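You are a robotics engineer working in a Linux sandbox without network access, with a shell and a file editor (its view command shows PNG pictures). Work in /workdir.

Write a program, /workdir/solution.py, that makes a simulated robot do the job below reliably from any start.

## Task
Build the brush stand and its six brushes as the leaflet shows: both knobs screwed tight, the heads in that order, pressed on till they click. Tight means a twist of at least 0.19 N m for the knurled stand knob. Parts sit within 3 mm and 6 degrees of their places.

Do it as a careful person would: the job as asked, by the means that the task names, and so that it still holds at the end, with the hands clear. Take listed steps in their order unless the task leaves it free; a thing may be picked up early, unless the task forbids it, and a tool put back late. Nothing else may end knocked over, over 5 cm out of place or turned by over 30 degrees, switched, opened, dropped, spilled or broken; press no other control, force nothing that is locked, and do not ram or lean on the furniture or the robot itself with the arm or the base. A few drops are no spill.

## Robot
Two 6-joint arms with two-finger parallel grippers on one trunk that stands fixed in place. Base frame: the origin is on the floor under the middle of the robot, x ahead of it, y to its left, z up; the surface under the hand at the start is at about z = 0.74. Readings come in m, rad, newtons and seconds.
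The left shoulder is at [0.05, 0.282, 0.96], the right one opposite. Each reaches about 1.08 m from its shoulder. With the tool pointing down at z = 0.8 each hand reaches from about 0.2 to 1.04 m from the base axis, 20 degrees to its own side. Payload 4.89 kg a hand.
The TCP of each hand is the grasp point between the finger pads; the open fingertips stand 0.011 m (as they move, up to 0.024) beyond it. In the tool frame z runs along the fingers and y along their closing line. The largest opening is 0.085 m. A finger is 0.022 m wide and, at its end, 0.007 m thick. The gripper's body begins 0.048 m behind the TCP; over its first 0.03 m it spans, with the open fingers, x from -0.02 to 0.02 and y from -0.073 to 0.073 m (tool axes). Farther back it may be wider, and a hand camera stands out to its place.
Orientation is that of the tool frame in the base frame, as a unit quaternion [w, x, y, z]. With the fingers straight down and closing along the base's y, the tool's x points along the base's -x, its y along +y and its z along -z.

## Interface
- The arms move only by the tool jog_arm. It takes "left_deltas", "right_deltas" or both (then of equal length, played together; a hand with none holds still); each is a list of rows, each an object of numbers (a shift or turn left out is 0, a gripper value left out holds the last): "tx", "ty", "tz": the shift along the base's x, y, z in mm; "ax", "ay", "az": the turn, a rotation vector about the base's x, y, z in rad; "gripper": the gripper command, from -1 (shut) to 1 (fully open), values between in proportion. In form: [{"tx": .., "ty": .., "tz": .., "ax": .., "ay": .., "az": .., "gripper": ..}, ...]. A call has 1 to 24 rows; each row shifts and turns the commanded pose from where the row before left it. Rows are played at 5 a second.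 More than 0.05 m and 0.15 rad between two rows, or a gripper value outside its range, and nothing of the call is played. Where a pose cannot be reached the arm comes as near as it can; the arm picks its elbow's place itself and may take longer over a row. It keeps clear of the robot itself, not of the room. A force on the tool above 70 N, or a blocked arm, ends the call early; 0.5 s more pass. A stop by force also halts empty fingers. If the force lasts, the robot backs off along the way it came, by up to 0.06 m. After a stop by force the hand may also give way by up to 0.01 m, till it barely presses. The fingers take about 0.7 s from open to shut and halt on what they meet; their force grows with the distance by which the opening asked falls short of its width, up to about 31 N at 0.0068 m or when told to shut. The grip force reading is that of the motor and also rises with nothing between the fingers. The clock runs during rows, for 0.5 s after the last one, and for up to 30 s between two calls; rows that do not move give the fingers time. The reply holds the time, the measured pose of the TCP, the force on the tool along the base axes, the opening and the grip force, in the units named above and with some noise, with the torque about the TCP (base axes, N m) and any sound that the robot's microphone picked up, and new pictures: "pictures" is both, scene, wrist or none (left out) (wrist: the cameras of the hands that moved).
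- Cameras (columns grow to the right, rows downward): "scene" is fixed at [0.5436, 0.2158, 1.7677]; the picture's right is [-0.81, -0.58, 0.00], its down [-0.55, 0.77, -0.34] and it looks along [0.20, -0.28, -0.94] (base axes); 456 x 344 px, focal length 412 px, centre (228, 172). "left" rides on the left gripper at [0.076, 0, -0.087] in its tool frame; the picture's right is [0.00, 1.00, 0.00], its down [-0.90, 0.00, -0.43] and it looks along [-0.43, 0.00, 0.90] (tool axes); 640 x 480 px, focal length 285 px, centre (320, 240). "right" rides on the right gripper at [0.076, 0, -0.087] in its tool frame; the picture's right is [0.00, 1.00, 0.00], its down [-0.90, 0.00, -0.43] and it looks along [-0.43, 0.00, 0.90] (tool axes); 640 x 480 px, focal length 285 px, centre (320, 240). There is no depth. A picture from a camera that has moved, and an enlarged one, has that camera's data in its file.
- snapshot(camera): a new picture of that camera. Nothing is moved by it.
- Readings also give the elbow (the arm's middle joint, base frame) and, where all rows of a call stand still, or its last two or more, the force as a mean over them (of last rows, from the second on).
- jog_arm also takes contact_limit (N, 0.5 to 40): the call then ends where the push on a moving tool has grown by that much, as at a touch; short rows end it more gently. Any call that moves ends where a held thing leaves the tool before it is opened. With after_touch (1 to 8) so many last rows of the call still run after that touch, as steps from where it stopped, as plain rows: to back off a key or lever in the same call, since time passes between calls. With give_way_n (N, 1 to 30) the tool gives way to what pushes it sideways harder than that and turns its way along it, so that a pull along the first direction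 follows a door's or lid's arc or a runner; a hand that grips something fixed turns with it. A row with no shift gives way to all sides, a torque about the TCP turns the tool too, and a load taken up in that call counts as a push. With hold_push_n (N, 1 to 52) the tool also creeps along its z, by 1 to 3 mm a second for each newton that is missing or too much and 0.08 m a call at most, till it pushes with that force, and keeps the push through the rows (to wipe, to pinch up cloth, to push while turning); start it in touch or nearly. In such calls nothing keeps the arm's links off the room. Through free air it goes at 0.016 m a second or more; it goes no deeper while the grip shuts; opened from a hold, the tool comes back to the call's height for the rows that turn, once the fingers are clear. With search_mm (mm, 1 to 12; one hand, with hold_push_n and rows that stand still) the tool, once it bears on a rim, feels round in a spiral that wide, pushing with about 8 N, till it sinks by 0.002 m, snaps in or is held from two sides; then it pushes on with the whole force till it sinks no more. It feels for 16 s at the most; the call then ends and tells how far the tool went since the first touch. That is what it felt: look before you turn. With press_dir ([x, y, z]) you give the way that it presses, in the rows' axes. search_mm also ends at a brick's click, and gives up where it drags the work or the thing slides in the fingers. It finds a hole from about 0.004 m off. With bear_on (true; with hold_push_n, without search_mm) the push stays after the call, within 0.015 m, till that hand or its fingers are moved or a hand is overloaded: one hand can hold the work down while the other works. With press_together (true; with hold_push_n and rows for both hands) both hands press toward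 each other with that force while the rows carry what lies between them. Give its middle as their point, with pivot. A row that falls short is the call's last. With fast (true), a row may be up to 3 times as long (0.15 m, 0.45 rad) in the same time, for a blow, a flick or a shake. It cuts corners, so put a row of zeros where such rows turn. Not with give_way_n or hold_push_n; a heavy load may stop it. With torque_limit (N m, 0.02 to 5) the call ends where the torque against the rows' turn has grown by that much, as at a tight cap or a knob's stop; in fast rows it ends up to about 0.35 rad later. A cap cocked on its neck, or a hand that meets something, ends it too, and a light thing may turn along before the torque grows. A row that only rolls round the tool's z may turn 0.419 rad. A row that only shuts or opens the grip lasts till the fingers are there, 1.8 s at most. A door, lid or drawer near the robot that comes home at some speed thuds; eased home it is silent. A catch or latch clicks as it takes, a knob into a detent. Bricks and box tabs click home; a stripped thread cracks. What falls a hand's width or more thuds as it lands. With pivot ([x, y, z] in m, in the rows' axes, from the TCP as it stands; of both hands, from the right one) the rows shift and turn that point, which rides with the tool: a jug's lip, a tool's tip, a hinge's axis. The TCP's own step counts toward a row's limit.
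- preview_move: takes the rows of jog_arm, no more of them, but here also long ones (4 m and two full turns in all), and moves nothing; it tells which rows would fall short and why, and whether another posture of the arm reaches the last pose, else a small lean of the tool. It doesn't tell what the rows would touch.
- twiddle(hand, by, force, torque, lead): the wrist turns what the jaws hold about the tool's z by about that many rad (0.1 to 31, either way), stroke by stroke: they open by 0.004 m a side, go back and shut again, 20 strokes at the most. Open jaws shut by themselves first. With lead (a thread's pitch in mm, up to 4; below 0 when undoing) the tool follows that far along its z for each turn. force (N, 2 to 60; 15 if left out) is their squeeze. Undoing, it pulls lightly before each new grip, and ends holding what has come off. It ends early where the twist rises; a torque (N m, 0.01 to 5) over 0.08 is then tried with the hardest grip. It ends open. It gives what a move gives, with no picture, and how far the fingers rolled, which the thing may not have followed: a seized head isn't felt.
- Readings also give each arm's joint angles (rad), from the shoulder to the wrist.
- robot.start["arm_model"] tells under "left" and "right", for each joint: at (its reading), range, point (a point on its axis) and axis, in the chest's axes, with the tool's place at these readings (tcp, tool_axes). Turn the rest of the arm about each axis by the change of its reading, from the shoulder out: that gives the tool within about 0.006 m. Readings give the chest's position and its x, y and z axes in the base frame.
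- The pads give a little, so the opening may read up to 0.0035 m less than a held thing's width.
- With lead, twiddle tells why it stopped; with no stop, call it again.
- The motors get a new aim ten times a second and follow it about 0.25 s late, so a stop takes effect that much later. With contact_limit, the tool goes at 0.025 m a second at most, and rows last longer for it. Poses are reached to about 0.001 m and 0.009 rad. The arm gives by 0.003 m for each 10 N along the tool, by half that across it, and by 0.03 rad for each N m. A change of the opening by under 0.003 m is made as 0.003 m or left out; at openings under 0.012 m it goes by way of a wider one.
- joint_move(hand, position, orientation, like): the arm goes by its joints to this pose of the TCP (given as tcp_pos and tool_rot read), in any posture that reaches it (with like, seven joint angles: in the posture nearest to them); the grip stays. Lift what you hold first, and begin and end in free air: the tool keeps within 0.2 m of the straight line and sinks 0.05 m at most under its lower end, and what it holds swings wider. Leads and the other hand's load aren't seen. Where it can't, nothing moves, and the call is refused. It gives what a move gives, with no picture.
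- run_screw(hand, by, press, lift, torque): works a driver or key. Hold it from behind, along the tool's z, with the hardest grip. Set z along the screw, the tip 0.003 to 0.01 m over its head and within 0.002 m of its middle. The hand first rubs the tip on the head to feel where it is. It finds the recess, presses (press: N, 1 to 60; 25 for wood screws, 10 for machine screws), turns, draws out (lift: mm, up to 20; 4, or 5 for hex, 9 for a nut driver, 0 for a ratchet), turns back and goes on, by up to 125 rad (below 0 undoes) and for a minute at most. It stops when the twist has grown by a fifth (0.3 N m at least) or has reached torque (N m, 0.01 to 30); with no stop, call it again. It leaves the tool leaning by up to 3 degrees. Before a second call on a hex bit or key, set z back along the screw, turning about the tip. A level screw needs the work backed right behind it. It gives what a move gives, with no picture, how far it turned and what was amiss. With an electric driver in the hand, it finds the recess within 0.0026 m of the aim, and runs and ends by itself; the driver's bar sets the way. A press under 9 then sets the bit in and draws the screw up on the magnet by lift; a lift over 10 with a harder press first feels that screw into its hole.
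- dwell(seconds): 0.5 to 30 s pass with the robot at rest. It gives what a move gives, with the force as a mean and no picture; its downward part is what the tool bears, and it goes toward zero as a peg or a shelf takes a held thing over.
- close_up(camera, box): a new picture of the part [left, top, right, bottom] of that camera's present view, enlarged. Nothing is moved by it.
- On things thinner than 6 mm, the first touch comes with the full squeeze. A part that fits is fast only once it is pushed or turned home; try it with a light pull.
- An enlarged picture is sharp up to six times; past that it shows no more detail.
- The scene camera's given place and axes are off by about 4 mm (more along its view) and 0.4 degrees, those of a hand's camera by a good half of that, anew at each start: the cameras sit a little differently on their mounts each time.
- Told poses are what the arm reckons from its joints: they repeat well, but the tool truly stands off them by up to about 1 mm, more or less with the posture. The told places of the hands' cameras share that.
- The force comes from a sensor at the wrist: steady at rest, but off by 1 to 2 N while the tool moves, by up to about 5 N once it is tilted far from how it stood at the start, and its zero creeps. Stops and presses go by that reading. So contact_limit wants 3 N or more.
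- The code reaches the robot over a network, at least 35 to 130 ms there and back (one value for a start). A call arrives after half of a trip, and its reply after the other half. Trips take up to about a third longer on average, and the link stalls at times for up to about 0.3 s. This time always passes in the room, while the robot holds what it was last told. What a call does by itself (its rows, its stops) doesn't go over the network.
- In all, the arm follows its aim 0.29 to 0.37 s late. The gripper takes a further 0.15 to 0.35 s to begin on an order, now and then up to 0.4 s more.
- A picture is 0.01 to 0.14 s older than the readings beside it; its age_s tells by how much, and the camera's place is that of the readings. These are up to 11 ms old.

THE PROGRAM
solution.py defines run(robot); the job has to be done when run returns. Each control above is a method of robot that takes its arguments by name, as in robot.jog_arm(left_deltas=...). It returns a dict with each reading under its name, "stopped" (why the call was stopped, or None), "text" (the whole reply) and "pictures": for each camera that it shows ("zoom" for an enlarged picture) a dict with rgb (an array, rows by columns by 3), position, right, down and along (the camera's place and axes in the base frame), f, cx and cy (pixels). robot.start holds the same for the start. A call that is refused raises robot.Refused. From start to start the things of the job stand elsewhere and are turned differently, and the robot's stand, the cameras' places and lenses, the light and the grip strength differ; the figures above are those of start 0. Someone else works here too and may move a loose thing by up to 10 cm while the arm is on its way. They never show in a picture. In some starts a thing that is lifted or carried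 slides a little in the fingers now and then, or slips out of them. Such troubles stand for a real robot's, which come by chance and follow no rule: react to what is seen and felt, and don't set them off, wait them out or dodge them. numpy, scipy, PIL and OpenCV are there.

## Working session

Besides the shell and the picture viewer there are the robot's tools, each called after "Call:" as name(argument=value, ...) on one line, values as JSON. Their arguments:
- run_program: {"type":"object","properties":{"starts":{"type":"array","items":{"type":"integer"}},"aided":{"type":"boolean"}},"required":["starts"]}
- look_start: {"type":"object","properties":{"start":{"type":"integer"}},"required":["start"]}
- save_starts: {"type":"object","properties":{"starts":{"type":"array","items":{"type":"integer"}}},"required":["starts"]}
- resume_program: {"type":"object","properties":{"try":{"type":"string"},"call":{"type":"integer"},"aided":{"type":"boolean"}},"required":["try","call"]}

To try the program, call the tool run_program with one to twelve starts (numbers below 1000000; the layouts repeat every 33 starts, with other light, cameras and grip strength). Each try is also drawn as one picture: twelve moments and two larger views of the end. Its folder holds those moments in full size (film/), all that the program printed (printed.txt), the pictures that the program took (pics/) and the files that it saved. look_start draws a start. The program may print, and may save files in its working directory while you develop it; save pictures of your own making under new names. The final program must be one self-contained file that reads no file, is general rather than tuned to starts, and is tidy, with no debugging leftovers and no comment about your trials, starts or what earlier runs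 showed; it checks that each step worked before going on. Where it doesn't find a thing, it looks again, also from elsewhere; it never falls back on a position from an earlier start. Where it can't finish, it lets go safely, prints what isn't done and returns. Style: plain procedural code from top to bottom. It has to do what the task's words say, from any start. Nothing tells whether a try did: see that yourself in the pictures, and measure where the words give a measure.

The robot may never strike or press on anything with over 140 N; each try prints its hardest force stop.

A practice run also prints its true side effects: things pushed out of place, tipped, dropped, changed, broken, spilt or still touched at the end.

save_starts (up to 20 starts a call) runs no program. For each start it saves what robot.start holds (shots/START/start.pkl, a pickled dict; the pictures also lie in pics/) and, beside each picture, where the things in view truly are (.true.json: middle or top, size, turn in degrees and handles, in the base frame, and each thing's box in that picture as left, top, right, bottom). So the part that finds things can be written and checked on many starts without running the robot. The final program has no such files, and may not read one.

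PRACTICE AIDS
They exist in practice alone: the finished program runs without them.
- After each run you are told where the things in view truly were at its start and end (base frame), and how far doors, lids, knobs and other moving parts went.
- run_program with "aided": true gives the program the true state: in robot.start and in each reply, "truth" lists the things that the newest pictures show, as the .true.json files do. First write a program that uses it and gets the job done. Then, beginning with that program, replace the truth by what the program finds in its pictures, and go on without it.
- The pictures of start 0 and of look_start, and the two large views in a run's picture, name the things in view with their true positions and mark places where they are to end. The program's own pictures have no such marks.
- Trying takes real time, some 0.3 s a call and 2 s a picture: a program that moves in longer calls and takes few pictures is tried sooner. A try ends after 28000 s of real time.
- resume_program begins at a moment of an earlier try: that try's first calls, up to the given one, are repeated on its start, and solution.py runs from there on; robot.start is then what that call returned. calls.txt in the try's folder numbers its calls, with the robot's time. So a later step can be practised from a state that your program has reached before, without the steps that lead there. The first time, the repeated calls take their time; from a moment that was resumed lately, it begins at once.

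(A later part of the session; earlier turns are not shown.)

Call:
run_program(starts=[991,994,996,999,1001,1002,1003,1006,1007,1008,1010,1012])

```text
start 991: the program ran to its end; ended at 2024 s after 962 calls; force stops 0; side effects: none; picture: runs/047_start991/film.png
truly, at the start (base frame, m): brush rail middle [0.921, 0.05, 0.772], turned -90.0 degrees; square stand post middle [0.886, -0.202, 0.794], turned -90.0 degrees; square stand post middle [0.886, -0.258, 0.794], turned -90.0 degrees; brush handle middle [0.766, 0.36, 0.81], turned -90.0 degrees; brush handle middle [0.766, 0.3, 0.81], turned -90.0 degrees; brush handle middle [0.826, 0.36, 0.81], turned -90.0 degrees; brush handle middle [0.826, 0.3, 0.81], turned -90.0 degrees; brush handle middle [0.886, 0.36, 0.81], turned -90.0 degrees; brush handle middle [0.886, 0.3, 0.81], turned -90.0 degrees; knurled stand knob middle [0.825, -0.293, 0.767], turned 134.0 degrees; knurled stand knob middle [0.605, -0.129, 0.753], turned -88.0 degrees; powder brush head middle [0.602, -0.016, 0.766], turned 153.0 degrees; blusher brush head middle [0.833, 0.437, 0.752], turned 109.0 degrees; buffing brush head middle [0.64, -0.196, 0.769], turned 64.0 degrees; highlighter brush head middle [0.688, 0.359, 0.769], turned 165.0 degrees; blending brush head middle [0.728, -0.264, 0.766], turned 37.0 degrees
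truly, at the end (base frame, m): brush rail middle [0.816, 0.05, 0.827], turned -90.0 degrees; square stand post middle [0.816, -0.105, 0.804], turned -92.0 degrees; brush handle middle [0.816, -0.017, 0.82], turned -122.0 degrees; brush handle middle [0.816, -0.061, 0.821], turned -114.0 degrees; brush handle middle [0.816, 0.072, 0.82], turned -92.0 degrees; brush handle middle [0.816, 0.028, 0.82], turned -95.0 degrees; brush handle middle [0.816, 0.16, 0.82], turned -87.0 degrees; brush handle middle [0.816, 0.116, 0.82], turned -91.0 degrees; knurled stand knob middle [0.816, 0.205, 0.84], turned 76.0 degrees; knurled stand knob middle [0.816, -0.105, 0.84], turned -29.0 degrees; powder brush head middle [0.816, 0.16, 0.898], turned 175.0 degrees; blusher brush head middle [0.816, 0.116, 0.895], turned 84.0 degrees; buffing brush head middle [0.816, 0.072, 0.889], turned 148.0 degrees; highlighter brush head middle [0.816, 0.028, 0.896], turned 168.0 degrees; blending brush head middle [0.817, -0.017, 0.89], turned 143.0 degrees; concealer brush head middle [0.818, -0.061, 0.886], turned -177.0 degrees

start 994: the program ran to its end; ended at 1617 s after 765 calls; force stops 0; side effects: none; picture: runs/047_start994/film.png
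truly, at the start (base frame, m): brush rail middle [0.921, -0.05, 0.772], turned -90.0 degrees; square stand post middle [0.886, -0.302, 0.794], turned -90.0 degrees; square stand post middle [0.886, -0.358, 0.794], turned -90.0 degrees; brush handle middle [0.766, 0.26, 0.81], turned -90.0 degrees; brush handle middle [0.766, 0.2, 0.81], turned -90.0 degrees; brush handle middle [0.826, 0.26, 0.81], turned -90.0 degrees; brush handle middle [0.826, 0.2, 0.81], turned -90.0 degrees; brush handle middle [0.886, 0.26, 0.81], turned -90.0 degrees; brush handle middle [0.886, 0.2, 0.81], turned -90.0 degrees; knurled stand knob middle [0.743, -0.199, 0.767], turned 119.0 degrees; knurled stand knob middle [0.825, -0.383, 0.767], turned 45.0 degrees; powder brush head middle [0.667, -0.306, 0.773], turned 128.0 degrees; blusher brush head middle [0.599, -0.078, 0.763], turned -155.0 degrees; buffing brush head middle [0.857, -0.486, 0.751], turned -158.0 degrees; highlighter brush head middle [0.632, 0.157, 0.769], turned 172.0 degrees; blending brush head middle [0.767, -0.385, 0.766], turned -177.0 degrees
truly, at the end (base frame, m): brush rail middle [0.816, -0.05, 0.827], turned -90.0 degrees; square stand post middle [0.816, -0.205, 0.804], turned -92.0 degrees; brush handle middle [0.816, -0.116, 0.82], turned -106.0 degrees; brush handle middle [0.816, -0.16, 0.821], turned -90.0 degrees; brush handle middle [0.816, -0.028, 0.82], turned -77.0 degrees; brush handle middle [0.816, -0.071, 0.82], turned -86.0 degrees; brush handle middle [0.816, 0.06, 0.82], turned -85.0 degrees; brush handle middle [0.816, 0.016, 0.82], turned -92.0 degrees; knurled stand knob middle [0.816, -0.205, 0.84], turned 104.0 degrees; knurled stand knob middle [0.816, 0.105, 0.84],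 turned -32.0 degrees; powder brush head middle [0.816, 0.06, 0.898], turned -143.0 degrees; blusher brush head middle [0.816, 0.016, 0.895], turned -179.0 degrees; buffing brush head middle [0.816, -0.028, 0.889], turned -73.0 degrees; highlighter brush head middle [0.816, -0.071, 0.896], turned 170.0 degrees; blending brush head middle [0.816, -0.116, 0.89], turned 161.0 degrees; concealer brush head middle [0.816, -0.159, 0.886], turned 166.0 degrees

start 996: the program ran to its end; ended at 1595 s after 742 calls; force stops 0; side effects: none; picture: runs/047_start996/film.png
truly, at the start (base frame, m): brush rail middle [0.921, -0.1, 0.772], turned -90.0 degrees; square stand post middle [0.886, -0.352, 0.794], turned -90.0 degrees; square stand post middle [0.886, -0.408, 0.794], turned -90.0 degrees; brush handle middle [0.766, 0.21, 0.81], turned -90.0 degrees; brush handle middle [0.766, 0.15, 0.81], turned -90.0 degrees; brush handle middle [0.826, 0.21, 0.81], turned -90.0 degrees; brush handle middle [0.826, 0.15, 0.81], turned -90.0 degrees; brush handle middle [0.886, 0.21, 0.81], turned -90.0 degrees; brush handle middle [0.886, 0.15, 0.81], turned -90.0 degrees; knurled stand knob middle [0.643, -0.195, 0.767], turned 103.0 degrees; knurled stand knob middle [0.737, -0.26, 0.767], turned 62.0 degrees; powder brush head middle [0.719, 0.071, 0.772], turned 89.0 degrees; blusher brush head middle [0.707, 0.196, 0.77], turned 11.0 degrees; buffing brush head middle [0.602, -0.125, 0.761], turned 144.0 degrees; highlighter brush head middle [0.65, 0.069, 0.769], turned -108.0 degrees; blending brush head middle [0.749, -0.114, 0.766], turned -35.0 degrees
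truly, at the end (base frame, m): brush rail middle [0.816, -0.101, 0.827], turned -90.0 degrees; brush handle middle [0.816, -0.166, 0.82], turned -92.0 degrees; brush handle middle [0.816, -0.21, 0.82], turned -89.0 degrees; brush handle middle [0.816, -0.078, 0.82], turned -98.0 degrees; brush handle middle [0.816, -0.122, 0.82], turned -89.0 degrees; brush handle middle [0.816, 0.01, 0.82], turned -101.0 degrees; brush handle middle [0.816, -0.034, 0.82], turned -95.0 degrees; knurled stand knob middle [0.816, 0.055, 0.84], turned 54.0 degrees; knurled stand knob middle [0.816, -0.255, 0.84], turned 42.0 degrees; powder brush head middle [0.817, 0.01, 0.899], turned -178.0 degrees; blusher brush head middle [0.816, -0.034, 0.894], turned -165.0 degrees; buffing brush head middle [0.816, -0.078, 0.889], turned -144.0 degrees; highlighter brush head middle [0.816, -0.122, 0.896], turned -165.0 degrees; blending brush head middle [0.816, -0.166, 0.89], turned -150.0 degrees; concealer brush head middle [0.815, -0.209, 0.886], turned 167.0 degrees; purple pyjama shorts middle [0.94, 0.486, 0.773], its own corners (two of the hem, then the upper outer ends) [[0.894, 0.496, 0.741], [0.903, 0.367, 0.741], [1.007, 0.368, 0.746], [1.033, 0.516, 0.742]], the middle of its top edge [0.96, 0.41, 0.741], 18% lying open

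start 999: the program ran to its end; ended at 1873 s after 856 calls; force stops 0; side effects: none; picture: runs/047_start999/film.png
truly, at the start (base frame, m): brush rail middle [0.921, 0.0, 0.772], turned -90.0 degrees; square stand post middle [0.886, -0.252, 0.794], turned -90.0 degrees; square stand post middle [0.886, -0.308, 0.794], turned -90.0 degrees; brush handle middle [0.766, 0.31, 0.81], turned -90.0 degrees; brush handle middle [0.766, 0.25, 0.81], turned -90.0 degrees; brush handle middle [0.826, 0.31, 0.81], turned -90.0 degrees; brush handle middle [0.826, 0.25, 0.81], turned -90.0 degrees; brush handle middle [0.886, 0.31, 0.81], turned -90.0 degrees; brush handle middle [0.886, 0.25, 0.81], turned -90.0 degrees; knurled stand knob middle [0.728, -0.402, 0.749], turned 41.0 degrees; knurled stand knob middle [0.668, -0.275, 0.767], turned 154.0 degrees; powder brush head middle [0.714, -0.159, 0.773], turned 136.0 degrees; blusher brush head middle [0.71, 0.215, 0.77], turned -144.0 degrees; buffing brush head middle [0.815, -0.262, 0.77], turned -129.0 degrees; highlighter brush head middle [0.654, 0.041, 0.769], turned 14.0 degrees; blending brush head middle [0.802, -0.325, 0.766], turned 47.0 degrees
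truly, at the end (base frame, m): brush rail middle [0.816, -0.001, 0.827], turned -90.0 degrees; square stand post middle [0.816, -0.155, 0.804], turned -93.0 degrees; brush handle middle [0.817, -0.067, 0.82], turned -121.0 degrees; brush handle middle [0.816, -0.111, 0.82], turned -108.0 degrees; brush handle middle [0.816, 0.021, 0.82], turned -96.0 degrees; brush handle middle [0.816, -0.022, 0.82], turned -89.0 degrees; brush handle middle [0.816, 0.109, 0.82], turned -91.0 degrees; brush handle middle [0.816, 0.065, 0.82], turned -86.0 degrees; knurled stand knob middle [0.816, 0.155, 0.84], turned 57.0 degrees; knurled stand knob middle [0.816, -0.155, 0.84], turned 131.0 degrees; powder brush head middle [0.816, 0.11, 0.898], turned -164.0 degrees; blusher brush head middle [0.816, 0.066, 0.895], turned 173.0 degrees; buffing brush head middle [0.816, 0.022, 0.889], turned -172.0 degrees; highlighter brush head middle [0.816, -0.022, 0.896], turned -160.0 degrees; blending brush head middle [0.816, -0.066, 0.89], turned 177.0 degrees; concealer brush head middle [0.816, -0.11, 0.886], turned 172.0 degrees

start 1001: the program ran to its end; ended at 1679 s after 753 calls; force stops 0; side effects: none; picture: runs/047_start1001/film.png
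truly, at the start (base frame, m): brush rail middle [0.921, 0.0, 0.772], turned -90.0 degrees; square stand post middle [0.886, -0.252, 0.794], turned -90.0 degrees; square stand post middle [0.886, -0.308, 0.794], turned -90.0 degrees; brush handle middle [0.766, 0.31, 0.81], turned -90.0 degrees; brush handle middle [0.766, 0.25, 0.81], turned -90.0 degrees; brush handle middle [0.826, 0.31, 0.81], turned -90.0 degrees; brush handle middle [0.826, 0.25, 0.81], turned -90.0 degrees; brush handle middle [0.886, 0.31, 0.81], turned -90.0 degrees; brush handle middle [0.886, 0.25, 0.81], turned -90.0 degrees; knurled stand knob middle [0.792, -0.213, 0.767], turned -64.0 degrees; knurled stand knob middle [0.718, -0.028, 0.767], turned -75.0 degrees; powder brush head middle [0.729, -0.259, 0.773], turned 60.0 degrees; blusher brush head middle [0.731, 0.169, 0.77], turned 162.0 degrees; buffing brush head middle [0.681, -0.314, 0.769], turned -22.0 degrees; highlighter brush head middle [0.723, 0.219, 0.769], turned 122.0 degrees; blending brush head middle [0.6, 0.048, 0.748], turned 169.0 degrees
truly, at the end (base frame, m): brush rail middle [0.816, 0.0, 0.827], turned -90.0 degrees; square stand post middle [0.816, -0.155, 0.804], turned -92.0 degrees; brush handle middle [0.816, -0.066, 0.82], turned -113.0 degrees; brush handle middle [0.816, -0.11, 0.82], turned -103.0 degrees; brush handle middle [0.816, 0.022, 0.82], turned -94.0 degrees; brush handle middle [0.816, -0.022, 0.82], turned -93.0 degrees; brush handle middle [0.816, 0.11, 0.82], turned -90.0 degrees; brush handle middle [0.816, 0.066, 0.82], turned -91.0 degrees; knurled stand knob middle [0.816, 0.155, 0.84], turned -140.0 degrees; knurled stand knob middle [0.816, -0.155, 0.84], turned -94.0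 degrees; powder brush head middle [0.816, 0.11, 0.898], turned 170.0 degrees; blusher brush head middle [0.816, 0.066, 0.895], turned -143.0 degrees; buffing brush head middle [0.816, 0.022, 0.889], turned -177.0 degrees; highlighter brush head middle [0.815, -0.022, 0.897], turned 168.0 degrees; blending brush head middle [0.815, -0.066, 0.89], turned 176.0 degrees; concealer brush head middle [0.815, -0.11, 0.886], turned 176.0 degrees

start 1002: the program ran to its end; ended at 1594 s after 717 calls; force stops 0; side effects: none; picture: runs/047_start1002/film.png
truly, at the start (base frame, m): brush rail middle [0.921, 0.0, 0.772], turned -90.0 degrees; square stand post middle [0.886, -0.252, 0.794], turned -90.0 degrees; square stand post middle [0.886, -0.308, 0.794], turned -90.0 degrees; brush handle middle [0.766, 0.31, 0.81], turned -90.0 degrees; brush handle middle [0.766, 0.25, 0.81], turned -90.0 degrees; brush handle middle [0.826, 0.31, 0.81], turned -90.0 degrees; brush handle middle [0.826, 0.25, 0.81], turned -90.0 degrees; brush handle middle [0.886, 0.31, 0.81], turned -90.0 degrees; brush handle middle [0.886, 0.25, 0.81], turned -90.0 degrees; knurled stand knob middle [0.74, -0.281, 0.767], turned -168.0 degrees; knurled stand knob middle [0.816, -0.206, 0.767], turned 27.0 degrees; powder brush head middle [0.674, -0.274, 0.773], turned 131.0 degrees; blusher brush head middle [0.724, 0.198, 0.77], turned 48.0 degrees; buffing brush head middle [0.831, -0.437, 0.751], turned 153.0 degrees; highlighter brush head middle [0.661, -0.009, 0.769], turned 28.0 degrees; blending brush head middle [0.663, -0.048, 0.766], turned -10.0 degrees
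truly, at the end (base frame, m): brush rail middle [0.816, 0.0, 0.827], turned -90.0 degrees; square stand post middle [0.816, -0.155, 0.804], turned -92.0 degrees; brush handle middle [0.816, -0.066, 0.82], turned -115.0 degrees; brush handle middle [0.816, -0.11, 0.82], turned -102.0 degrees; brush handle middle [0.816, 0.022, 0.82], turned -92.0 degrees; brush handle middle [0.816, -0.022, 0.82], turned -91.0 degrees; brush handle middle [0.816, 0.11, 0.82], turned -95.0 degrees; brush handle middle [0.816, 0.066, 0.82], turned -89.0 degrees; knurled stand knob middle [0.816, -0.155, 0.84], turned 175.0 degrees; knurled stand knob middle [0.816, 0.155, 0.84], turned -110.0 degrees; powder brush head middle [0.816, 0.11, 0.898], turned -161.0 degrees; blusher brush head middle [0.816, 0.066, 0.894], turned -154.0 degrees; buffing brush head middle [0.816, 0.022, 0.889], turned 25.0 degrees; highlighter brush head middle [0.816, -0.022, 0.896], turned -164.0 degrees; blending brush head middle [0.816, -0.067, 0.89], turned -167.0 degrees; concealer brush head middle [0.816, -0.111, 0.886], turned -171.0 degrees

start 1003: the program ran to its end; ended at 1814 s after 827 calls; force stops 0; side effects: none; picture: runs/047_start1003/film.png
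truly, at the start (base frame, m): brush rail middle [0.921, 0.0, 0.772], turned -90.0 degrees; square stand post middle [0.886, -0.252, 0.794], turned -90.0 degrees; square stand post middle [0.886, -0.308, 0.794], turned -90.0 degrees; brush handle middle [0.766, 0.31, 0.81], turned -90.0 degrees; brush handle middle [0.766, 0.25, 0.81], turned -90.0 degrees; brush handle middle [0.826, 0.31, 0.81], turned -90.0 degrees; brush handle middle [0.826, 0.25, 0.81], turned -90.0 degrees; brush handle middle [0.886, 0.31, 0.81], turned -90.0 degrees; brush handle middle [0.886, 0.25, 0.81], turned -90.0 degrees; knurled stand knob middle [0.828, -0.289, 0.767], turned 16.0 degrees; knurled stand knob middle [0.86, -0.384, 0.753], turned 179.0 degrees; powder brush head middle [0.732, -0.057, 0.772], turned 23.0 degrees; blusher brush head middle [0.745, 0.001, 0.77], turned -94.0 degrees; buffing brush head middle [0.683, -0.128, 0.769], turned 44.0 degrees; highlighter brush head middle [0.675, 0.299, 0.769], turned 163.0 degrees; blending brush head middle [0.604, 0.103, 0.748], turned -169.0 degrees
truly, at the end (base frame, m): brush rail middle [0.815, 0.0, 0.827], turned -90.0 degrees; square stand post middle [0.816, -0.155, 0.804], turned -92.0 degrees; brush handle middle [0.816, -0.066, 0.82], turned -116.0 degrees; brush handle middle [0.816, -0.11, 0.82], turned -109.0 degrees; brush handle middle [0.816, 0.022, 0.82], turned -94.0 degrees; brush handle middle [0.816, -0.022, 0.82], turned -89.0 degrees; brush handle middle [0.816, 0.11, 0.82], turned -93.0 degrees; brush handle middle [0.816, 0.066, 0.82], turned -86.0 degrees; knurled stand knob middle [0.816, -0.155, 0.84], turned -2.0 degrees; knurled stand knob middle [0.816, 0.155, 0.84], turned 158.0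 degrees; powder brush head middle [0.817, 0.11, 0.898], turned 163.0 degrees; blusher brush head middle [0.816, 0.066, 0.895], turned -179.0 degrees; buffing brush head middle [0.816, 0.022, 0.889], turned -165.0 degrees; highlighter brush head middle [0.816, -0.022, 0.896], turned -167.0 degrees; blending brush head middle [0.815, -0.066, 0.89], turned -125.0 degrees; concealer brush head middle [0.816, -0.11, 0.887], turned 81.0 degrees

start 1006: the program ran to its end; ended at 1664 s after 784 calls; force stops 0; side effects: none; picture: runs/047_start1006/film.png
truly, at the start (base frame, m): brush rail middle [0.921, 0.0, 0.772], turned -90.0 degrees; square stand post middle [0.886, -0.252, 0.794], turned -90.0 degrees; square stand post middle [0.886, -0.308, 0.794], turned -90.0 degrees; brush handle middle [0.766, 0.31, 0.81], turned -90.0 degrees; brush handle middle [0.766, 0.25, 0.81], turned -90.0 degrees; brush handle middle [0.826, 0.31, 0.81], turned -90.0 degrees; brush handle middle [0.826, 0.25, 0.81], turned -90.0 degrees; brush handle middle [0.886, 0.31, 0.81], turned -90.0 degrees; brush handle middle [0.886, 0.25, 0.81], turned -90.0 degrees; knurled stand knob middle [0.754, -0.284, 0.767], turned 178.0 degrees; knurled stand knob middle [0.856, -0.347, 0.767], turned 36.0 degrees; powder brush head middle [0.65, 0.256, 0.772], turned -164.0 degrees; blusher brush head middle [0.74, 0.151, 0.77], turned 35.0 degrees; buffing brush head middle [0.645, -0.149, 0.769], turned 55.0 degrees; highlighter brush head middle [0.624, -0.049, 0.769], turned -150.0 degrees; blending brush head middle [0.731, -0.077, 0.766], turned 18.0 degrees
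truly, at the end (base frame, m): brush rail middle [0.816, -0.001, 0.827], turned -90.0 degrees; square stand post middle [0.816, -0.155, 0.804], turned -92.0 degrees; brush handle middle [0.816, -0.066, 0.82], turned -112.0 degrees; brush handle middle [0.816, -0.11, 0.82], turned -108.0 degrees; brush handle middle [0.816, 0.022, 0.82], turned -91.0 degrees; brush handle middle [0.816, -0.022, 0.82], turned -94.0 degrees; brush handle middle [0.816, 0.11, 0.82], turned -90.0 degrees; brush handle middle [0.816, 0.066, 0.82], turned -88.0 degrees; knurled stand knob middle [0.816, -0.155, 0.84], turned 155.0 degrees; knurled stand knob middle [0.816, 0.155, 0.84], turned -39.0 degrees; powder brush head middle [0.816, 0.11, 0.898], turned 162.0 degrees; blusher brush head middle [0.816, 0.066, 0.894], turned -155.0 degrees; buffing brush head middle [0.816, 0.022, 0.888], turned -163.0 degrees; highlighter brush head middle [0.816, -0.022, 0.897], turned 165.0 degrees; blending brush head middle [0.816, -0.067, 0.89], turned -170.0 degrees; concealer brush head middle [0.816, -0.11, 0.886], turned 169.0 degrees

start 1007: the program ran to its end; ended at 1692 s after 792 calls; force stops 0; side effects: none; picture: runs/047_start1007/film.png
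truly, at the start (base frame, m): brush rail middle [0.921, 0.05, 0.772], turned -90.0 degrees; square stand post middle [0.886, -0.202, 0.794], turned -90.0 degrees; square stand post middle [0.886, -0.258, 0.794], turned -90.0 degrees; brush handle middle [0.766, 0.36, 0.81], turned -90.0 degrees; brush handle middle [0.766, 0.3, 0.81], turned -90.0 degrees; brush handle middle [0.826, 0.36, 0.81], turned -90.0 degrees; brush handle middle [0.826, 0.3, 0.81], turned -90.0 degrees; brush handle middle [0.886, 0.36, 0.81], turned -90.0 degrees; brush handle middle [0.886, 0.3, 0.81], turned -90.0 degrees; knurled stand knob middle [0.698, -0.16, 0.767], turned -117.0 degrees; knurled stand knob middle [0.746, -0.307, 0.767], turned -71.0 degrees; powder brush head middle [0.636, 0.146, 0.773], turned -3.0 degrees; blusher brush head middle [0.645, 0.32, 0.77], turned -102.0 degrees; buffing brush head middle [0.748, -0.225, 0.77], turned 95.0 degrees; highlighter brush head middle [0.717, 0.397, 0.769], turned -164.0 degrees; blending brush head middle [0.863, -0.167, 0.766], turned -74.0 degrees
truly, at the end (base frame, m): brush rail middle [0.816, 0.05, 0.827], turned -90.0 degrees; square stand post middle [0.816, -0.105, 0.804], turned -92.0 degrees; brush handle middle [0.816, -0.016, 0.82], turned -125.0 degrees; brush handle middle [0.816, -0.06, 0.82], turned -114.0 degrees; brush handle middle [0.816, 0.072, 0.82], turned -87.0 degrees; brush handle middle [0.816, 0.028, 0.82], turned -94.0 degrees; brush handle middle [0.816, 0.16, 0.82], turned -91.0 degrees; brush handle middle [0.816, 0.116, 0.82], turned -90.0 degrees; knurled stand knob middle [0.816, -0.105, 0.84], turned -136.0 degrees; knurled stand knob middle [0.816, 0.205, 0.84], turned -69.0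 degrees; powder brush head middle [0.817, 0.16, 0.898], turned -166.0 degrees; blusher brush head middle [0.816, 0.116, 0.894], turned -170.0 degrees; buffing brush head middle [0.816, 0.072, 0.889], turned 168.0 degrees; highlighter brush head middle [0.816, 0.028, 0.897], turned -160.0 degrees; blending brush head middle [0.816, -0.016, 0.89], turned -146.0 degrees; concealer brush head middle [0.815, -0.061, 0.886], turned -172.0 degrees

start 1008: the program ran to its end; ended at 1739 s after 833 calls; force stops 0; side effects: none; picture: runs/047_start1008/film.png
truly, at the start (base frame, m): brush rail middle [0.921, 0.0, 0.772], turned -90.0 degrees; square stand post middle [0.886, -0.252, 0.794], turned -90.0 degrees; square stand post middle [0.886, -0.308, 0.794], turned -90.0 degrees; brush handle middle [0.766, 0.31, 0.81], turned -90.0 degrees; brush handle middle [0.766, 0.25, 0.81], turned -90.0 degrees; brush handle middle [0.826, 0.31, 0.81], turned -90.0 degrees; brush handle middle [0.826, 0.25, 0.81], turned -90.0 degrees; brush handle middle [0.886, 0.31, 0.81], turned -90.0 degrees; brush handle middle [0.886, 0.25, 0.81], turned -90.0 degrees; knurled stand knob middle [0.714, -0.108, 0.767], turned -107.0 degrees; knurled stand knob middle [0.661, -0.302, 0.767], turned 114.0 degrees; powder brush head middle [0.728, -0.189, 0.773], turned -104.0 degrees; blusher brush head middle [0.933, 0.33, 0.77], turned 85.0 degrees; buffing brush head middle [0.924, -0.363, 0.768], turned 153.0 degrees; highlighter brush head middle [0.649, 0.206, 0.769], turned 156.0 degrees; blending brush head middle [0.64, -0.244, 0.766], turned -90.0 degrees
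truly, at the end (base frame, m): brush rail middle [0.816, 0.0, 0.827], turned -90.0 degrees; square stand post middle [0.816, -0.155, 0.804], turned -92.0 degrees; brush handle middle [0.816, -0.066, 0.82], turned -111.0 degrees; brush handle middle [0.816, -0.11, 0.82], turned -109.0 degrees; brush handle middle [0.816, 0.022, 0.82], turned -92.0 degrees; brush handle middle [0.816, -0.022, 0.82], turned -94.0 degrees; brush handle middle [0.816, 0.11, 0.82], turned -86.0 degrees; brush handle middle [0.816, 0.066, 0.82], turned -90.0 degrees; knurled stand knob middle [0.816, -0.155, 0.84], turned -130.0 degrees; knurled stand knob middle [0.816, 0.155, 0.84], turned 93.0 degrees; powder brush head middle [0.816, 0.11, 0.898], turned -137.0 degrees; blusher brush head middle [0.816, 0.066, 0.894], turned -175.0 degrees; buffing brush head middle [0.816, 0.022, 0.888], turned 165.0 degrees; highlighter brush head middle [0.816, -0.022, 0.896], turned -160.0 degrees; blending brush head middle [0.815, -0.066, 0.89], turned 57.0 degrees; concealer brush head middle [0.816, -0.11, 0.886], turned 149.0 degrees

start 1010: the program ran to its end; ended at 1599 s after 726 calls; force stops 0; side effects: none; picture: runs/047_start1010/film.png
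truly, at the start (base frame, m): brush rail middle [0.921, 0.1, 0.772], turned -90.0 degrees; square stand post middle [0.886, -0.152, 0.794], turned -90.0 degrees; square stand post middle [0.886, -0.208, 0.794], turned -90.0 degrees; brush handle middle [0.766, 0.41, 0.81], turned -90.0 degrees; brush handle middle [0.766, 0.35, 0.81], turned -90.0 degrees; brush handle middle [0.826, 0.41, 0.81], turned -90.0 degrees; brush handle middle [0.826, 0.35, 0.81], turned -90.0 degrees; brush handle middle [0.886, 0.41, 0.81], turned -90.0 degrees; brush handle middle [0.886, 0.35, 0.81], turned -90.0 degrees; knurled stand knob middle [0.833, -0.168, 0.767], turned -151.0 degrees; knurled stand knob middle [0.716, -0.237, 0.767], turned -159.0 degrees; powder brush head middle [0.641, 0.339, 0.773], turned -110.0 degrees; blusher brush head middle [0.912, 0.313, 0.77], turned 41.0 degrees; buffing brush head middle [0.798, -0.388, 0.752], turned 115.0 degrees; highlighter brush head middle [0.643, 0.399, 0.769], turned -26.0 degrees; blending brush head middle [0.771, -0.216, 0.766], turned 17.0 degrees
truly, at the end (base frame, m): brush rail middle [0.816, 0.1, 0.827], turned -90.0 degrees; square stand post middle [0.816, -0.055, 0.804], turned -92.0 degrees; brush handle middle [0.816, 0.034, 0.82], turned -133.0 degrees; brush handle middle [0.816, -0.01, 0.82], turned -124.0 degrees; brush handle middle [0.816, 0.122, 0.82], turned -92.0 degrees; brush handle middle [0.816, 0.078, 0.82], turned -88.0 degrees; brush handle middle [0.816, 0.21, 0.82], turned -95.0 degrees; brush handle middle [0.816, 0.166, 0.82], turned -86.0 degrees; knurled stand knob middle [0.816, 0.255, 0.84], turned 138.0 degrees; knurled stand knob middle [0.816, -0.055, 0.84], turned -174.0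 degrees; powder brush head middle [0.816, 0.21, 0.898], turned 162.0 degrees; blusher brush head middle [0.816, 0.166, 0.895], turned -154.0 degrees; buffing brush head middle [0.816, 0.122, 0.889], turned -36.0 degrees; highlighter brush head middle [0.815, 0.078, 0.897], turned 173.0 degrees; blending brush head middle [0.815, 0.034, 0.89], turned -175.0 degrees; concealer brush head middle [0.816, -0.01, 0.886], turned 26.0 degrees

start 1012: the program ran to its end; ended at 1731 s after 763 calls; force stops 0; side effects: none; picture: runs/047_start1012/film.png
truly, at the start (base frame, m): brush rail middle [0.921, -0.1, 0.772], turned -90.0 degrees; square stand post middle [0.886, -0.352, 0.794], turned -90.0 degrees; square stand post middle [0.886, -0.408, 0.794], turned -90.0 degrees; brush handle middle [0.766, 0.21, 0.81], turned -90.0 degrees; brush handle middle [0.766, 0.15, 0.81], turned -90.0 degrees; brush handle middle [0.826, 0.21, 0.81], turned -90.0 degrees; brush handle middle [0.826, 0.15, 0.81], turned -90.0 degrees; brush handle middle [0.886, 0.21, 0.81], turned -90.0 degrees; brush handle middle [0.886, 0.15, 0.81], turned -90.0 degrees; knurled stand knob middle [0.817, -0.322, 0.767], turned -179.0 degrees; knurled stand knob middle [0.631, -0.187, 0.767], turned 178.0 degrees; powder brush head middle [0.631, -0.022, 0.773], turned -77.0 degrees; blusher brush head middle [0.809, 0.279, 0.761], turned 118.0 degrees; buffing brush head middle [0.664, -0.234, 0.769], turned -42.0 degrees; highlighter brush head middle [0.595, 0.023, 0.751], turned -175.0 degrees; blending brush head middle [0.604, 0.096, 0.748], turned 166.0 degrees
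truly, at the end (base frame, m): brush rail middle [0.816, -0.1, 0.827], turned -90.0 degrees; square stand post middle [0.816, 0.055, 0.804], turned -92.0 degrees; square stand post middle [0.816, -0.255, 0.804], turned -92.0 degrees; brush handle middle [0.816, -0.166, 0.82], turned -97.0 degrees; brush handle middle [0.816, -0.21, 0.82], turned -103.0 degrees; brush handle middle [0.816, -0.078, 0.82], turned -90.0 degrees; brush handle middle [0.816, -0.122, 0.82], turned -88.0 degrees; brush handle middle [0.816, 0.01, 0.82], turned -96.0 degrees; brush handle middle [0.816, -0.034, 0.82], turned -86.0 degrees; knurled stand knob middle [0.816, 0.055, 0.84], turned 113.0 degrees; knurled stand knob middle [0.816, -0.255, 0.84], turned 159.0 degrees; powder brush head middle [0.817, 0.01, 0.898], turned 155.0 degrees; blusher brush head middle [0.816, -0.034, 0.894], turned -161.0 degrees; buffing brush head middle [0.816, -0.078, 0.889], turned 154.0 degrees; highlighter brush head middle [0.816, -0.122, 0.897], turned 54.0 degrees; blending brush head middle [0.815, -0.166, 0.89], turned 107.0 degrees
```

```bash
cd /workdir; cp solution.py dev/solution_047.py; for s in 991 994 996 999 1001 1002 1003 1006 1007 1008 1010 1012; do echo "== $s"; grep -E "PRINT|EXC|SHORT|thud|square_up|press_home|push |nip -> False" runs/047_start$s/log.txt | cut -c1-130; done
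```

```text
== 991
 270    504   nip -> False 0.21 
 275    575   nip -> False 0.21 
 284    633   nip -> False 0.34 
 331    786   nip -> False 0.21 
 336    856   nip -> False 0.21 
 346    934   nip -> False 0.34 
 758   1654 PRINT Setback: the blending head does not sit as it should 
 758   1654  square_up right
 771   1672 PRINT Setback: the blending head does not sit as it should 
 771   1672  square_up right
 784   1692 PRINT Setback: the blending head does not sit as it should 
 784   1692  square_up right
 797   1713 PRINT Setback: the blending head does not sit as it should 
 797   1713  square_up right
 863   1866 PRINT Setback: the concealer head cannot be brought to its place as it is held 
 922   1958 PRINT Setback: the concealer head does not sit as it should 
 922   1958  square_up right
 935   1978 PRINT Setback: the concealer head does not sit as it should 
 935   1978  square_up right
 948   1998 PRINT Setback: the concealer head does not sit as it should 
 948   1998  square_up right
== 994
 215    379   nip -> False 0.21 
 220    451   nip -> False 0.21 
 229    508   nip -> False 0.34 
 278    667   nip -> False 0.21 
 283    739   nip -> False 0.21 
 292    800   nip -> False 0.34 
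== 996
 206    366   nip -> False 0.21 
 211    436   nip -> False 0.21 
 253    607   nip -> False 0.21 
 258    678   nip -> False 0.21 
 507   1143 PRINT Setback: the powder head does not sit as it should 
 507   1143  square_up left
 651   1416    SHORT right [-68.   55.1 -17.9] tool[-110.5  -16.6   45.9] z[ 23.6  12.1 -96.4] y[-43.7  89.9   0.6] reach116
 651   1416 PRINT Setback: the right hand was stopped: stopped in row 6 (right hand): the held thing left the tool; the commanded 
== 999
 231    425   nip -> False 0.21 
 236    497   nip -> False 0.21 
 257    567 PRINT Setback: the knob seems to have moved 0.00[ 0. -0.  0.]0.0
 270    582 PRINT Setback: the knob was not where it had been 
 276    599 PRINT Setback: the knob seems to have moved 0.32[-0.5 -0.1  0. ]0.0
 284    618 PRINT Setback: the knob seems to have moved 0.29[-0.8 -0.   0. ]0.0
 297    644 PRINT Setback: the knob does not seem to sit well in the fingers 
 345    815   nip -> False 0.21 
 350    888   nip -> False 0.21 
== 1001
 223    411   nip -> False 0.21 
 228    482   nip -> False 0.21 
 237    530   nip -> False 0.34 
 285    696   nip -> False 0.21 
 290    767   nip -> False 0.21 
 299    807   nip -> False 0.34 
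== 1002
 204    382   nip -> False 0.21 
 209    453   nip -> False 0.21 
 218    502   nip -> False 0.34 
 268    671   nip -> False 0.21 
 273    741   nip -> False 0.21 
 282    789   nip -> False 0.34 
== 1003
 125    172 PRINT Setback: the right hand does not hold the concealer head 0.99[0.  0.4 0. ]0.3
 271    514   nip -> False 0.21 
 276    584   nip -> False 0.21 
 333    787   nip -> False 0.21 
 338    857   nip -> False 0.21 
== 1006
 185    263 PRINT Setback: the rail does not seem to sit well in the fingers 
 254    443   nip -> False 0.21 
 259    511   nip -> False 0.21 
 268    558   nip -> False 0.34 
 316    712   nip -> False 0.21 
 321    782   nip -> False 0.21 
 330    820   nip -> False 0.34 
== 1007
 225    404   nip -> False 0.21 
 230    476   nip -> False 0.21 
 239    524   nip -> False 0.34 
 251    545 PRINT Setback: the knob seems to have moved 0.00[ 0. -0.  0.]0.0
 264    557 PRINT Setback: the knob was not where it had been 
 305    705   nip -> False 0.21 
 310    776   nip -> False 0.21 
 319    824   nip -> False 0.34 
 642   1407 PRINT Setback: the highlighter head does not seem to sit well in the fingers 
 644   1414   SHORT left [ -23.1 -106.6  -55.3] tool[-141.9  261.3   84.7] z[-17.2 -19.4 -96.6] y[-76.9  63.9   0.8] reach60
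 644   1414 PRINT Setback: the left hand was stopped: stopped in row 7 (left hand): the held thing left the tool; the commanded po
 659   1442 PRINT Setback: the highlighter head does not seem to sit well in the fingers 
== 1008
 240    400   nip -> False 0.21 
 245    472   nip -> False 0.21 
 301    666   nip -> False 0.21 
 306    736   nip -> False 0.21 
 700   1492 PRINT Setback: the blending head seems to have moved 0.00[ 0.  -0.1 -0. ]0.1
 719   1515 PRINT Setback: the blending head was not where it had been 
== 1010
 190    307 PRINT Setback: the knob seems to have moved 0.00[-0.   0.1  0. ]0.0
 200    319 PRINT Setback: the knob was not where it had been 
 225    423   nip -> False 0.21 
 230    495   nip -> False 0.21 
 287    702   nip -> False 0.21 
 292    773   nip -> False 0.21 
== 1012
 209    404   nip -> False 0.21 
 214    476   nip -> False 0.21 
 256    648   nip -> False 0.21 
 261    720   nip -> False 0.21 
 270    768   nip -> False 0.34 
```

View /workdir/runs/047_start991/film.png

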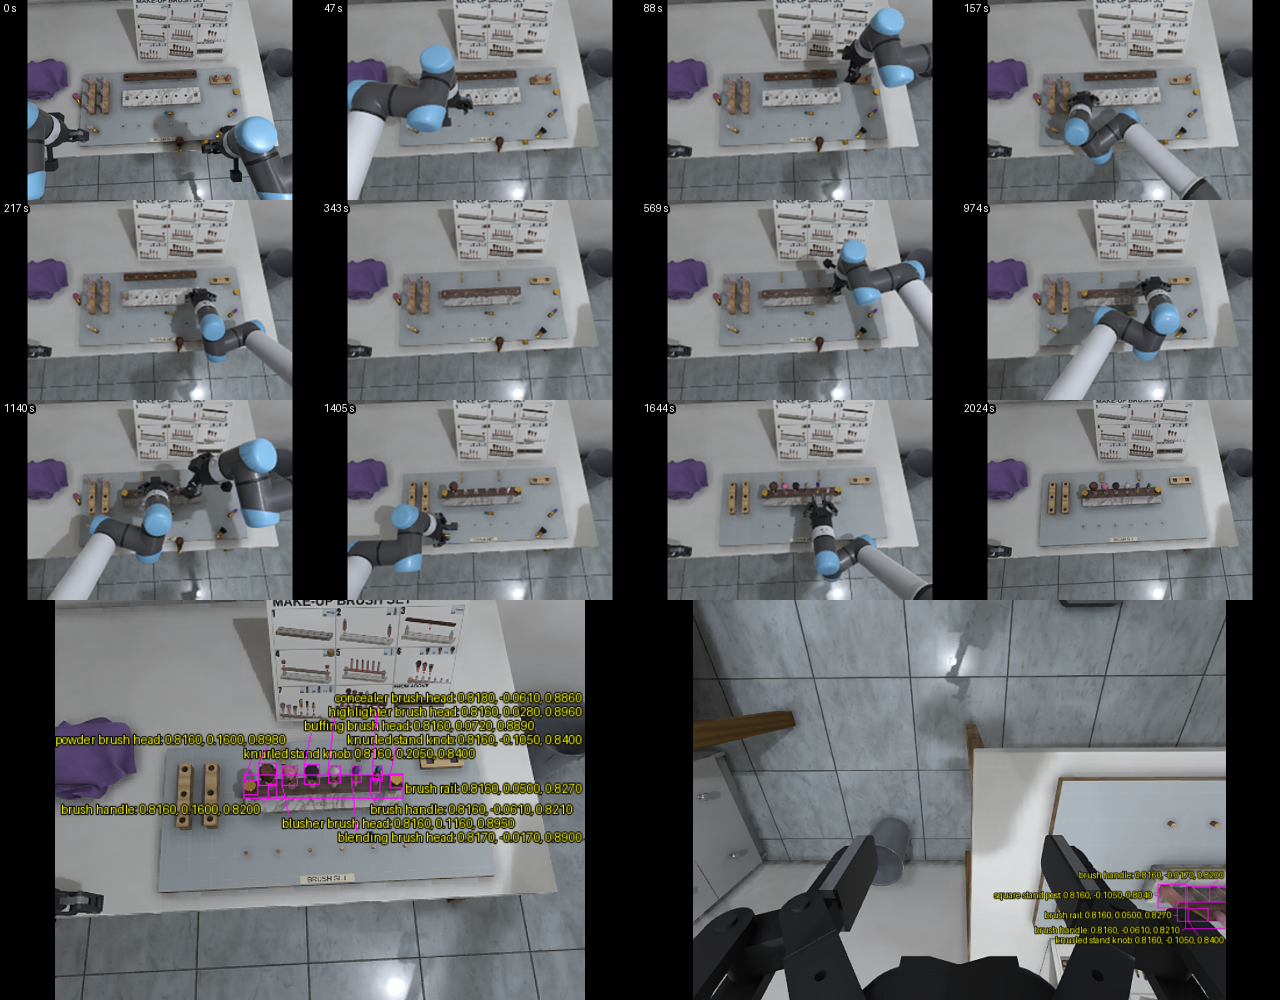

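```bash
cd /workdir && awk '$1>=720' runs/047_start991/log.txt | cut -c1-190 | grep -v "recover\|fit ->"
```

```text
 720   1594  inspect -> right blending head True 0.96 [-104.  -292.7  -11.5] h-53 l91.0 
 720   1594  plan_fitting -> ['right'] right cost0.3 tcp[-20.1  -0.   15.9] tilt66 held15.8 w30 
 724   1601   inspect -> right handle True 0.89 [ -0.2 -66.9 -10.6] h42 l0.4 
 724   1601  sighted -> [  0.4 -66.4  85. ] h0 l0.0 
 729   1610  grasp -> 0.98[ 0.4 -0.1 -0. ]0.5 open15.6 tool[ -94.2 -305.6    8.5] z[-25.7  33.7 -90.6] y[79.8 60.3 -0.2] 
 731   1611  grip  0.61[-0.4 -0.4  3.2]0.0 
 734   1618  grip  0.49[ 0.  -0.8  0.5]0.0 
 738   1626  side blending head ['0.83', '0.83'] [-1.7 -0.   1.4] swing0.7
 742   1633  press -> [  0.2 -66.   90.8] h-153 l0.6 F[1.6 3.3 1.9] open15.6 
 749   1639    HEARD heard: snap
 749   1639   bear_down -> 104.7:5 104.4:7 104.0:10 103.5:13 101.3:12 99.9:14 95.4:10 
 749   1639  click_on -> True [  0.2 -65.6  81.5] h-160 l1.3 open15.6 
 758   1654  inspect -> right blending head True 0.95 [ -0.3 -66.5  86. ] h-3 l6.4 
 758   1654 PRINT Setback: the blending head does not sit as it should 
 758   1654 fit blending head y-66 ======
 758   1654  square_up right
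 771   1672  inspect -> right blending head True 0.96 [ -0.1 -66.4  85.7] h-6 l6.6 
 771   1672 PRINT Setback: the blending head does not sit as it should 
 771   1672 fit blending head y-66 ======
 771   1672  square_up right
 784   1692  inspect -> right blending head True 0.95 [  0.2 -66.1  85.9] h-8 l6.1 
 784   1692 PRINT Setback: the blending head does not sit as it should 
 784   1692 fit blending head y-66 ======
 784   1692  square_up right
 797   1713  inspect -> right blending head True 0.95 [  0.8 -66.8  85.5] h-12 l5.4 
 797   1713 PRINT Setback: the blending head does not sit as it should 
 797   1713 fit blending head y-66 ======
 797   1713  square_up right
 810   1738  inspect -> right blending head True 0.94 [  1.1 -67.1  85.6] h-11 l3.9 
 810   1738 fit concealer head y-110 ======
 810   1738  plan_fitting -> ['left', 'right'] None 
 815   1751  inspect -> left concealer head True 0.96 [-78.8 -51.8 -10.7] h82 l94.4 
 815   1751  plan_fitting -> ['left'] None 
 815   1751  plan_fitting -> ['right'] None 
 815   1751  get_at concealer head
 815   1751   plan_shifting -> concealer head ['left', 'right'] right cost2.1 tcp[-20.6   3.6  -1.8] tilt95 held15.8 w30 cpu13.1
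 820   1778   inspect -> right concealer head True 0.96 [-78.5 -51.7 -11. ] h82 l94.7 
 820   1778   plan_shifting -> concealer head ['right'] right cost2.3 tcp[-21.2   3.7  -2.8] tilt110 held15.8 w30 cpu6.2
 826   1798   grasp -> 0.90[0.1 0.5 0. ]0.1 open16.0 tool[-82.  -52.1   9.7] z[ 19.7  23.9 -95.1] y[-97.7  12.6 -17.1] 
 828   1800   grip  0.62[-0. -0. -0.]0.0 
 832   1811   set_down -> concealer head [-175.   -41.   -12.1] h-45 l85.1 for [-174.9  -40.   -11.3] h-45 l85.0 
 832   1811 fit concealer head y-110 ======
 836   1817  inspect -> right concealer head True 0.94 [-171.5  -42.4  -10.8] h-45 l95.0 
 836   1817  plan_fitting -> ['right'] right cost0.3 tcp[-21.   -0.   16.3] tilt66 held15.8 w30 
 840   1824   inspect -> right handle True 0.89 [  -0.  -110.9  -10.5] h114 l0.3 
 840   1824  sighted -> [  -0.2 -110.5   85. ] h0 l0.0 
 845   1835  grasp -> 0.96[-0.2  0.2 -0. ]0.6 open16.0 tool[-159.3  -55.3    8.9] z[-34.3  34.2 -87.5] y[70.2 71.2  0.2] 
 847   1836  grip  0.70[-0.3 -0.3  2.1]0.0 
 849   1842  grip  0.62[ 0.  -0.3  0.2]0.0 
 853   1850  side concealer head ['0.83', '0.83'] [-2.1  0.   0.7] swing2.2
 857   1857  press -> [  -0.2 -110.2   93.2] h-170 l0.9 F[1.5 3.4 8.1] open16.0 
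 859   1858  grip  0.57[ 0.  -0.9  0.3]0.0 
 863   1866  side concealer head ['0.81', '0.81'] [-1.5  0.   2.1] swing9.7
 863   1866 PRINT Setback: the concealer head cannot be brought to its place as it is held 
 868   1878  set_down -> concealer head [-174.8  -39.3  -10.6] h-45 l85.4 for [-174.9  -40.   -11.3] h-45 l85.0 
 868   1878 fit concealer head y-110 ======
 872   1883  inspect -> right concealer head True 0.94 [-176.2  -41.8  -11. ] h-44 l94.9 
 872   1883  plan_fitting -> ['right'] right cost0.3 tcp[-21.    0.   16.3] tilt66 held15.8 w30 
 876   1890   inspect -> right handle True 0.88 [  -0.1 -110.8  -10.6] h100 l0.1 
 876   1890  sighted -> [  -0.2 -110.6   85. ] h0 l0.0 
 881   1901  grasp -> 0.97[ 0.2  0.2 -0. ]0.6 open16.0 tool[-162.8  -53.9    8. ] z[-35.   32.9 -87.7] y[69.1 72.3 -0.5] 
 883   1902  grip CHANGED 0.65[-0.5 -0.5 -1.8]0.0 [-175.6  -41.8   32.4] h-44 l94.9
 885   1909  grip  0.60[-0.  -0.5 -0.9]0.0 
 889   1917  side concealer head ['0.86', '0.86'] [-2.9 -0.   0.1] swing0.8
 895   1925  press -> [   0.3 -110.4   90.1] h-178 l0.5 F[1.2 3.1 2.4] open15.6 
 902   1932   bear_down -> 105.7:4 105.3:7 105.1:10 103.4:11 101.2:11 98.5:11 97.3:12 
 913   1944    HEARD heard: snap
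 913   1944   bear_down -> 105.5:-0 105.3:3 104.4:6 104.0:9 102.8:10 99.1:8 
 913   1944  click_on -> True [   0.1 -109.8   83.8] h-167 l1.5 open16.0 
 922   1958  inspect -> right concealer head True 0.92 [   0.6 -110.4   85.9] h-8 l4.9 
 922   1958 PRINT Setback: the concealer head does not sit as it should 
 922   1958 fit concealer head y-110 ======
 922   1958  square_up right
 935   1978  inspect -> right concealer head True 0.92 [   0.3 -110.3   85.9] h-12 l5.2 
 935   1978 PRINT Setback: the concealer head does not sit as it should 
 935   1978 fit concealer head y-110 ======
 935   1978  square_up right
 948   1998  inspect -> right concealer head True 0.94 [   0.3 -110.1   85.6] h-12 l4.5 
 948   1998 PRINT Setback: the concealer head does not sit as it should 
 948   1998 fit concealer head y-110 ======
 948   1998  square_up right
 961   2018  inspect -> right concealer head True 0.90 [   0.3 -111.    85.5] h-16 l3.6 
 962   2024 END
```

```bash
cd /workdir && awk '$1>=478 && $1<=522' runs/047_start996/log.txt | cut -c1-190 | grep -v "recover\|fit ->"; echo; awk '$1>=172 && $1<=215' runs/047_start1006/log.txt | cut -c1-190 | grep -v "recover\|fit ->"
```

```text
 478   1098  side powder head ['0.84', '0.84'] [ 0.7 -0.   0.3] swing0.3
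 483   1106  press -> [ -1.1 109.8  94.8] h165 l0.8 F[-3.   0.4 10.3] open17.3 
 485   1107  grip  0.49[ 0.  -0.1  0.7]0.0 
 489   1115  side powder head ['0.83', '0.83'] [0.8 0.  0.1] swing-0.8
 494   1122  press -> [  0.2 109.8  90.6] h-162 l0.5 F[-3.  -0.2  7.4] open17.3 
 500   1128    HEARD heard: snap
 500   1128   bear_down -> 100.2:9 99.4:11 97.9:12 96.3:15 94.9:16 90.7:12 
 500   1128  click_on -> True [  0.7 110.   80.9] h-178 l0.8 open15.7 
 507   1143  inspect -> left powder head True 0.85 [  0.9 108.1  86.1] h-56 l8.1 
 507   1143 PRINT Setback: the powder head does not sit as it should 
 507   1143 fit powder head y110 ======
 507   1143  square_up left
 518   1160  inspect -> left powder head True 0.83 [  0.7 110.5  86.3] h7 l4.3 
 518   1160 fit blusher head y66 ======
 522   1166  inspect -> left blusher head True 0.96 [-90.5 270.6 -12.2] h125 l81.6 
 522   1166  plan_fitting -> ['left'] left cost0.7 tcp[-19.1   0.   10.5] tilt66 held15.8 w30 

 172    238   inspect -> left post True 0.94 [ -0.1 154.9  -9.4] h-73 l0.3 
 176    244   inspect -> left post True 0.90 [   0.5 -155.    -9.8] h-59 l0.4 
 176    244  sighted -> [ 0.4 -0.5 45. ] yaw-2.2 z[0. 0.] 
 181    256  grasp -> 0.83[-0.2 -0.2 -0. ]0.0 open36.0 tool[105.3  11.8   7.9] z[  0.2 -64.1 -76.8] y[100.   -0.1   0.4] 
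 183    258  grip  0.37[-0.1  0.  -0.8]0.1 
 185    263  grip  0.15[-0.1  0.  -3.1]0.1 
 185    263 PRINT Setback: the rail does not seem to sit well in the fingers 
 190    275  set_down -> rail [105.1   0.   -9.9] yaw2.9 z[-2.8  1.8] for [105.2   0.1  -9.9] yaw0.3 z[-2.9  0. ] 
 190    275 fit rail y0 ======
 195    287  inspect -> right rail True 0.68 [105.3   0.3  -9.7] yaw1.9 z[-13.1   1. ] 
 195    287  plan_fitting -> ['right'] right cost1.2 tcp[ -0.  -10.7  16.7] tilt40 held36.0 w50 
 199    294   inspect -> right post True 0.90 [  0.2 154.7  -9.4] h-32 l0.1 
 203    301   inspect -> right post True 0.87 [  -0.2 -154.8   -9.5] h-55 l0.4 
 203    301  sighted -> [ 0.2 -0.3 45. ] yaw0.7 z[0. 0.] 
 208    312  grasp -> 0.71[-0.4  0.1  0. ]0.0 open36.0 tool[104.6 -10.1   6.6] z[  1.3  64.7 -76.3] y[-100.     0.5   -1.2] 
 210    314  grip  0.52[-0.3 -0.   0. ]0.2 
 212    318  grip  0.53[-0.6 -0.   0.6]0.1 
```

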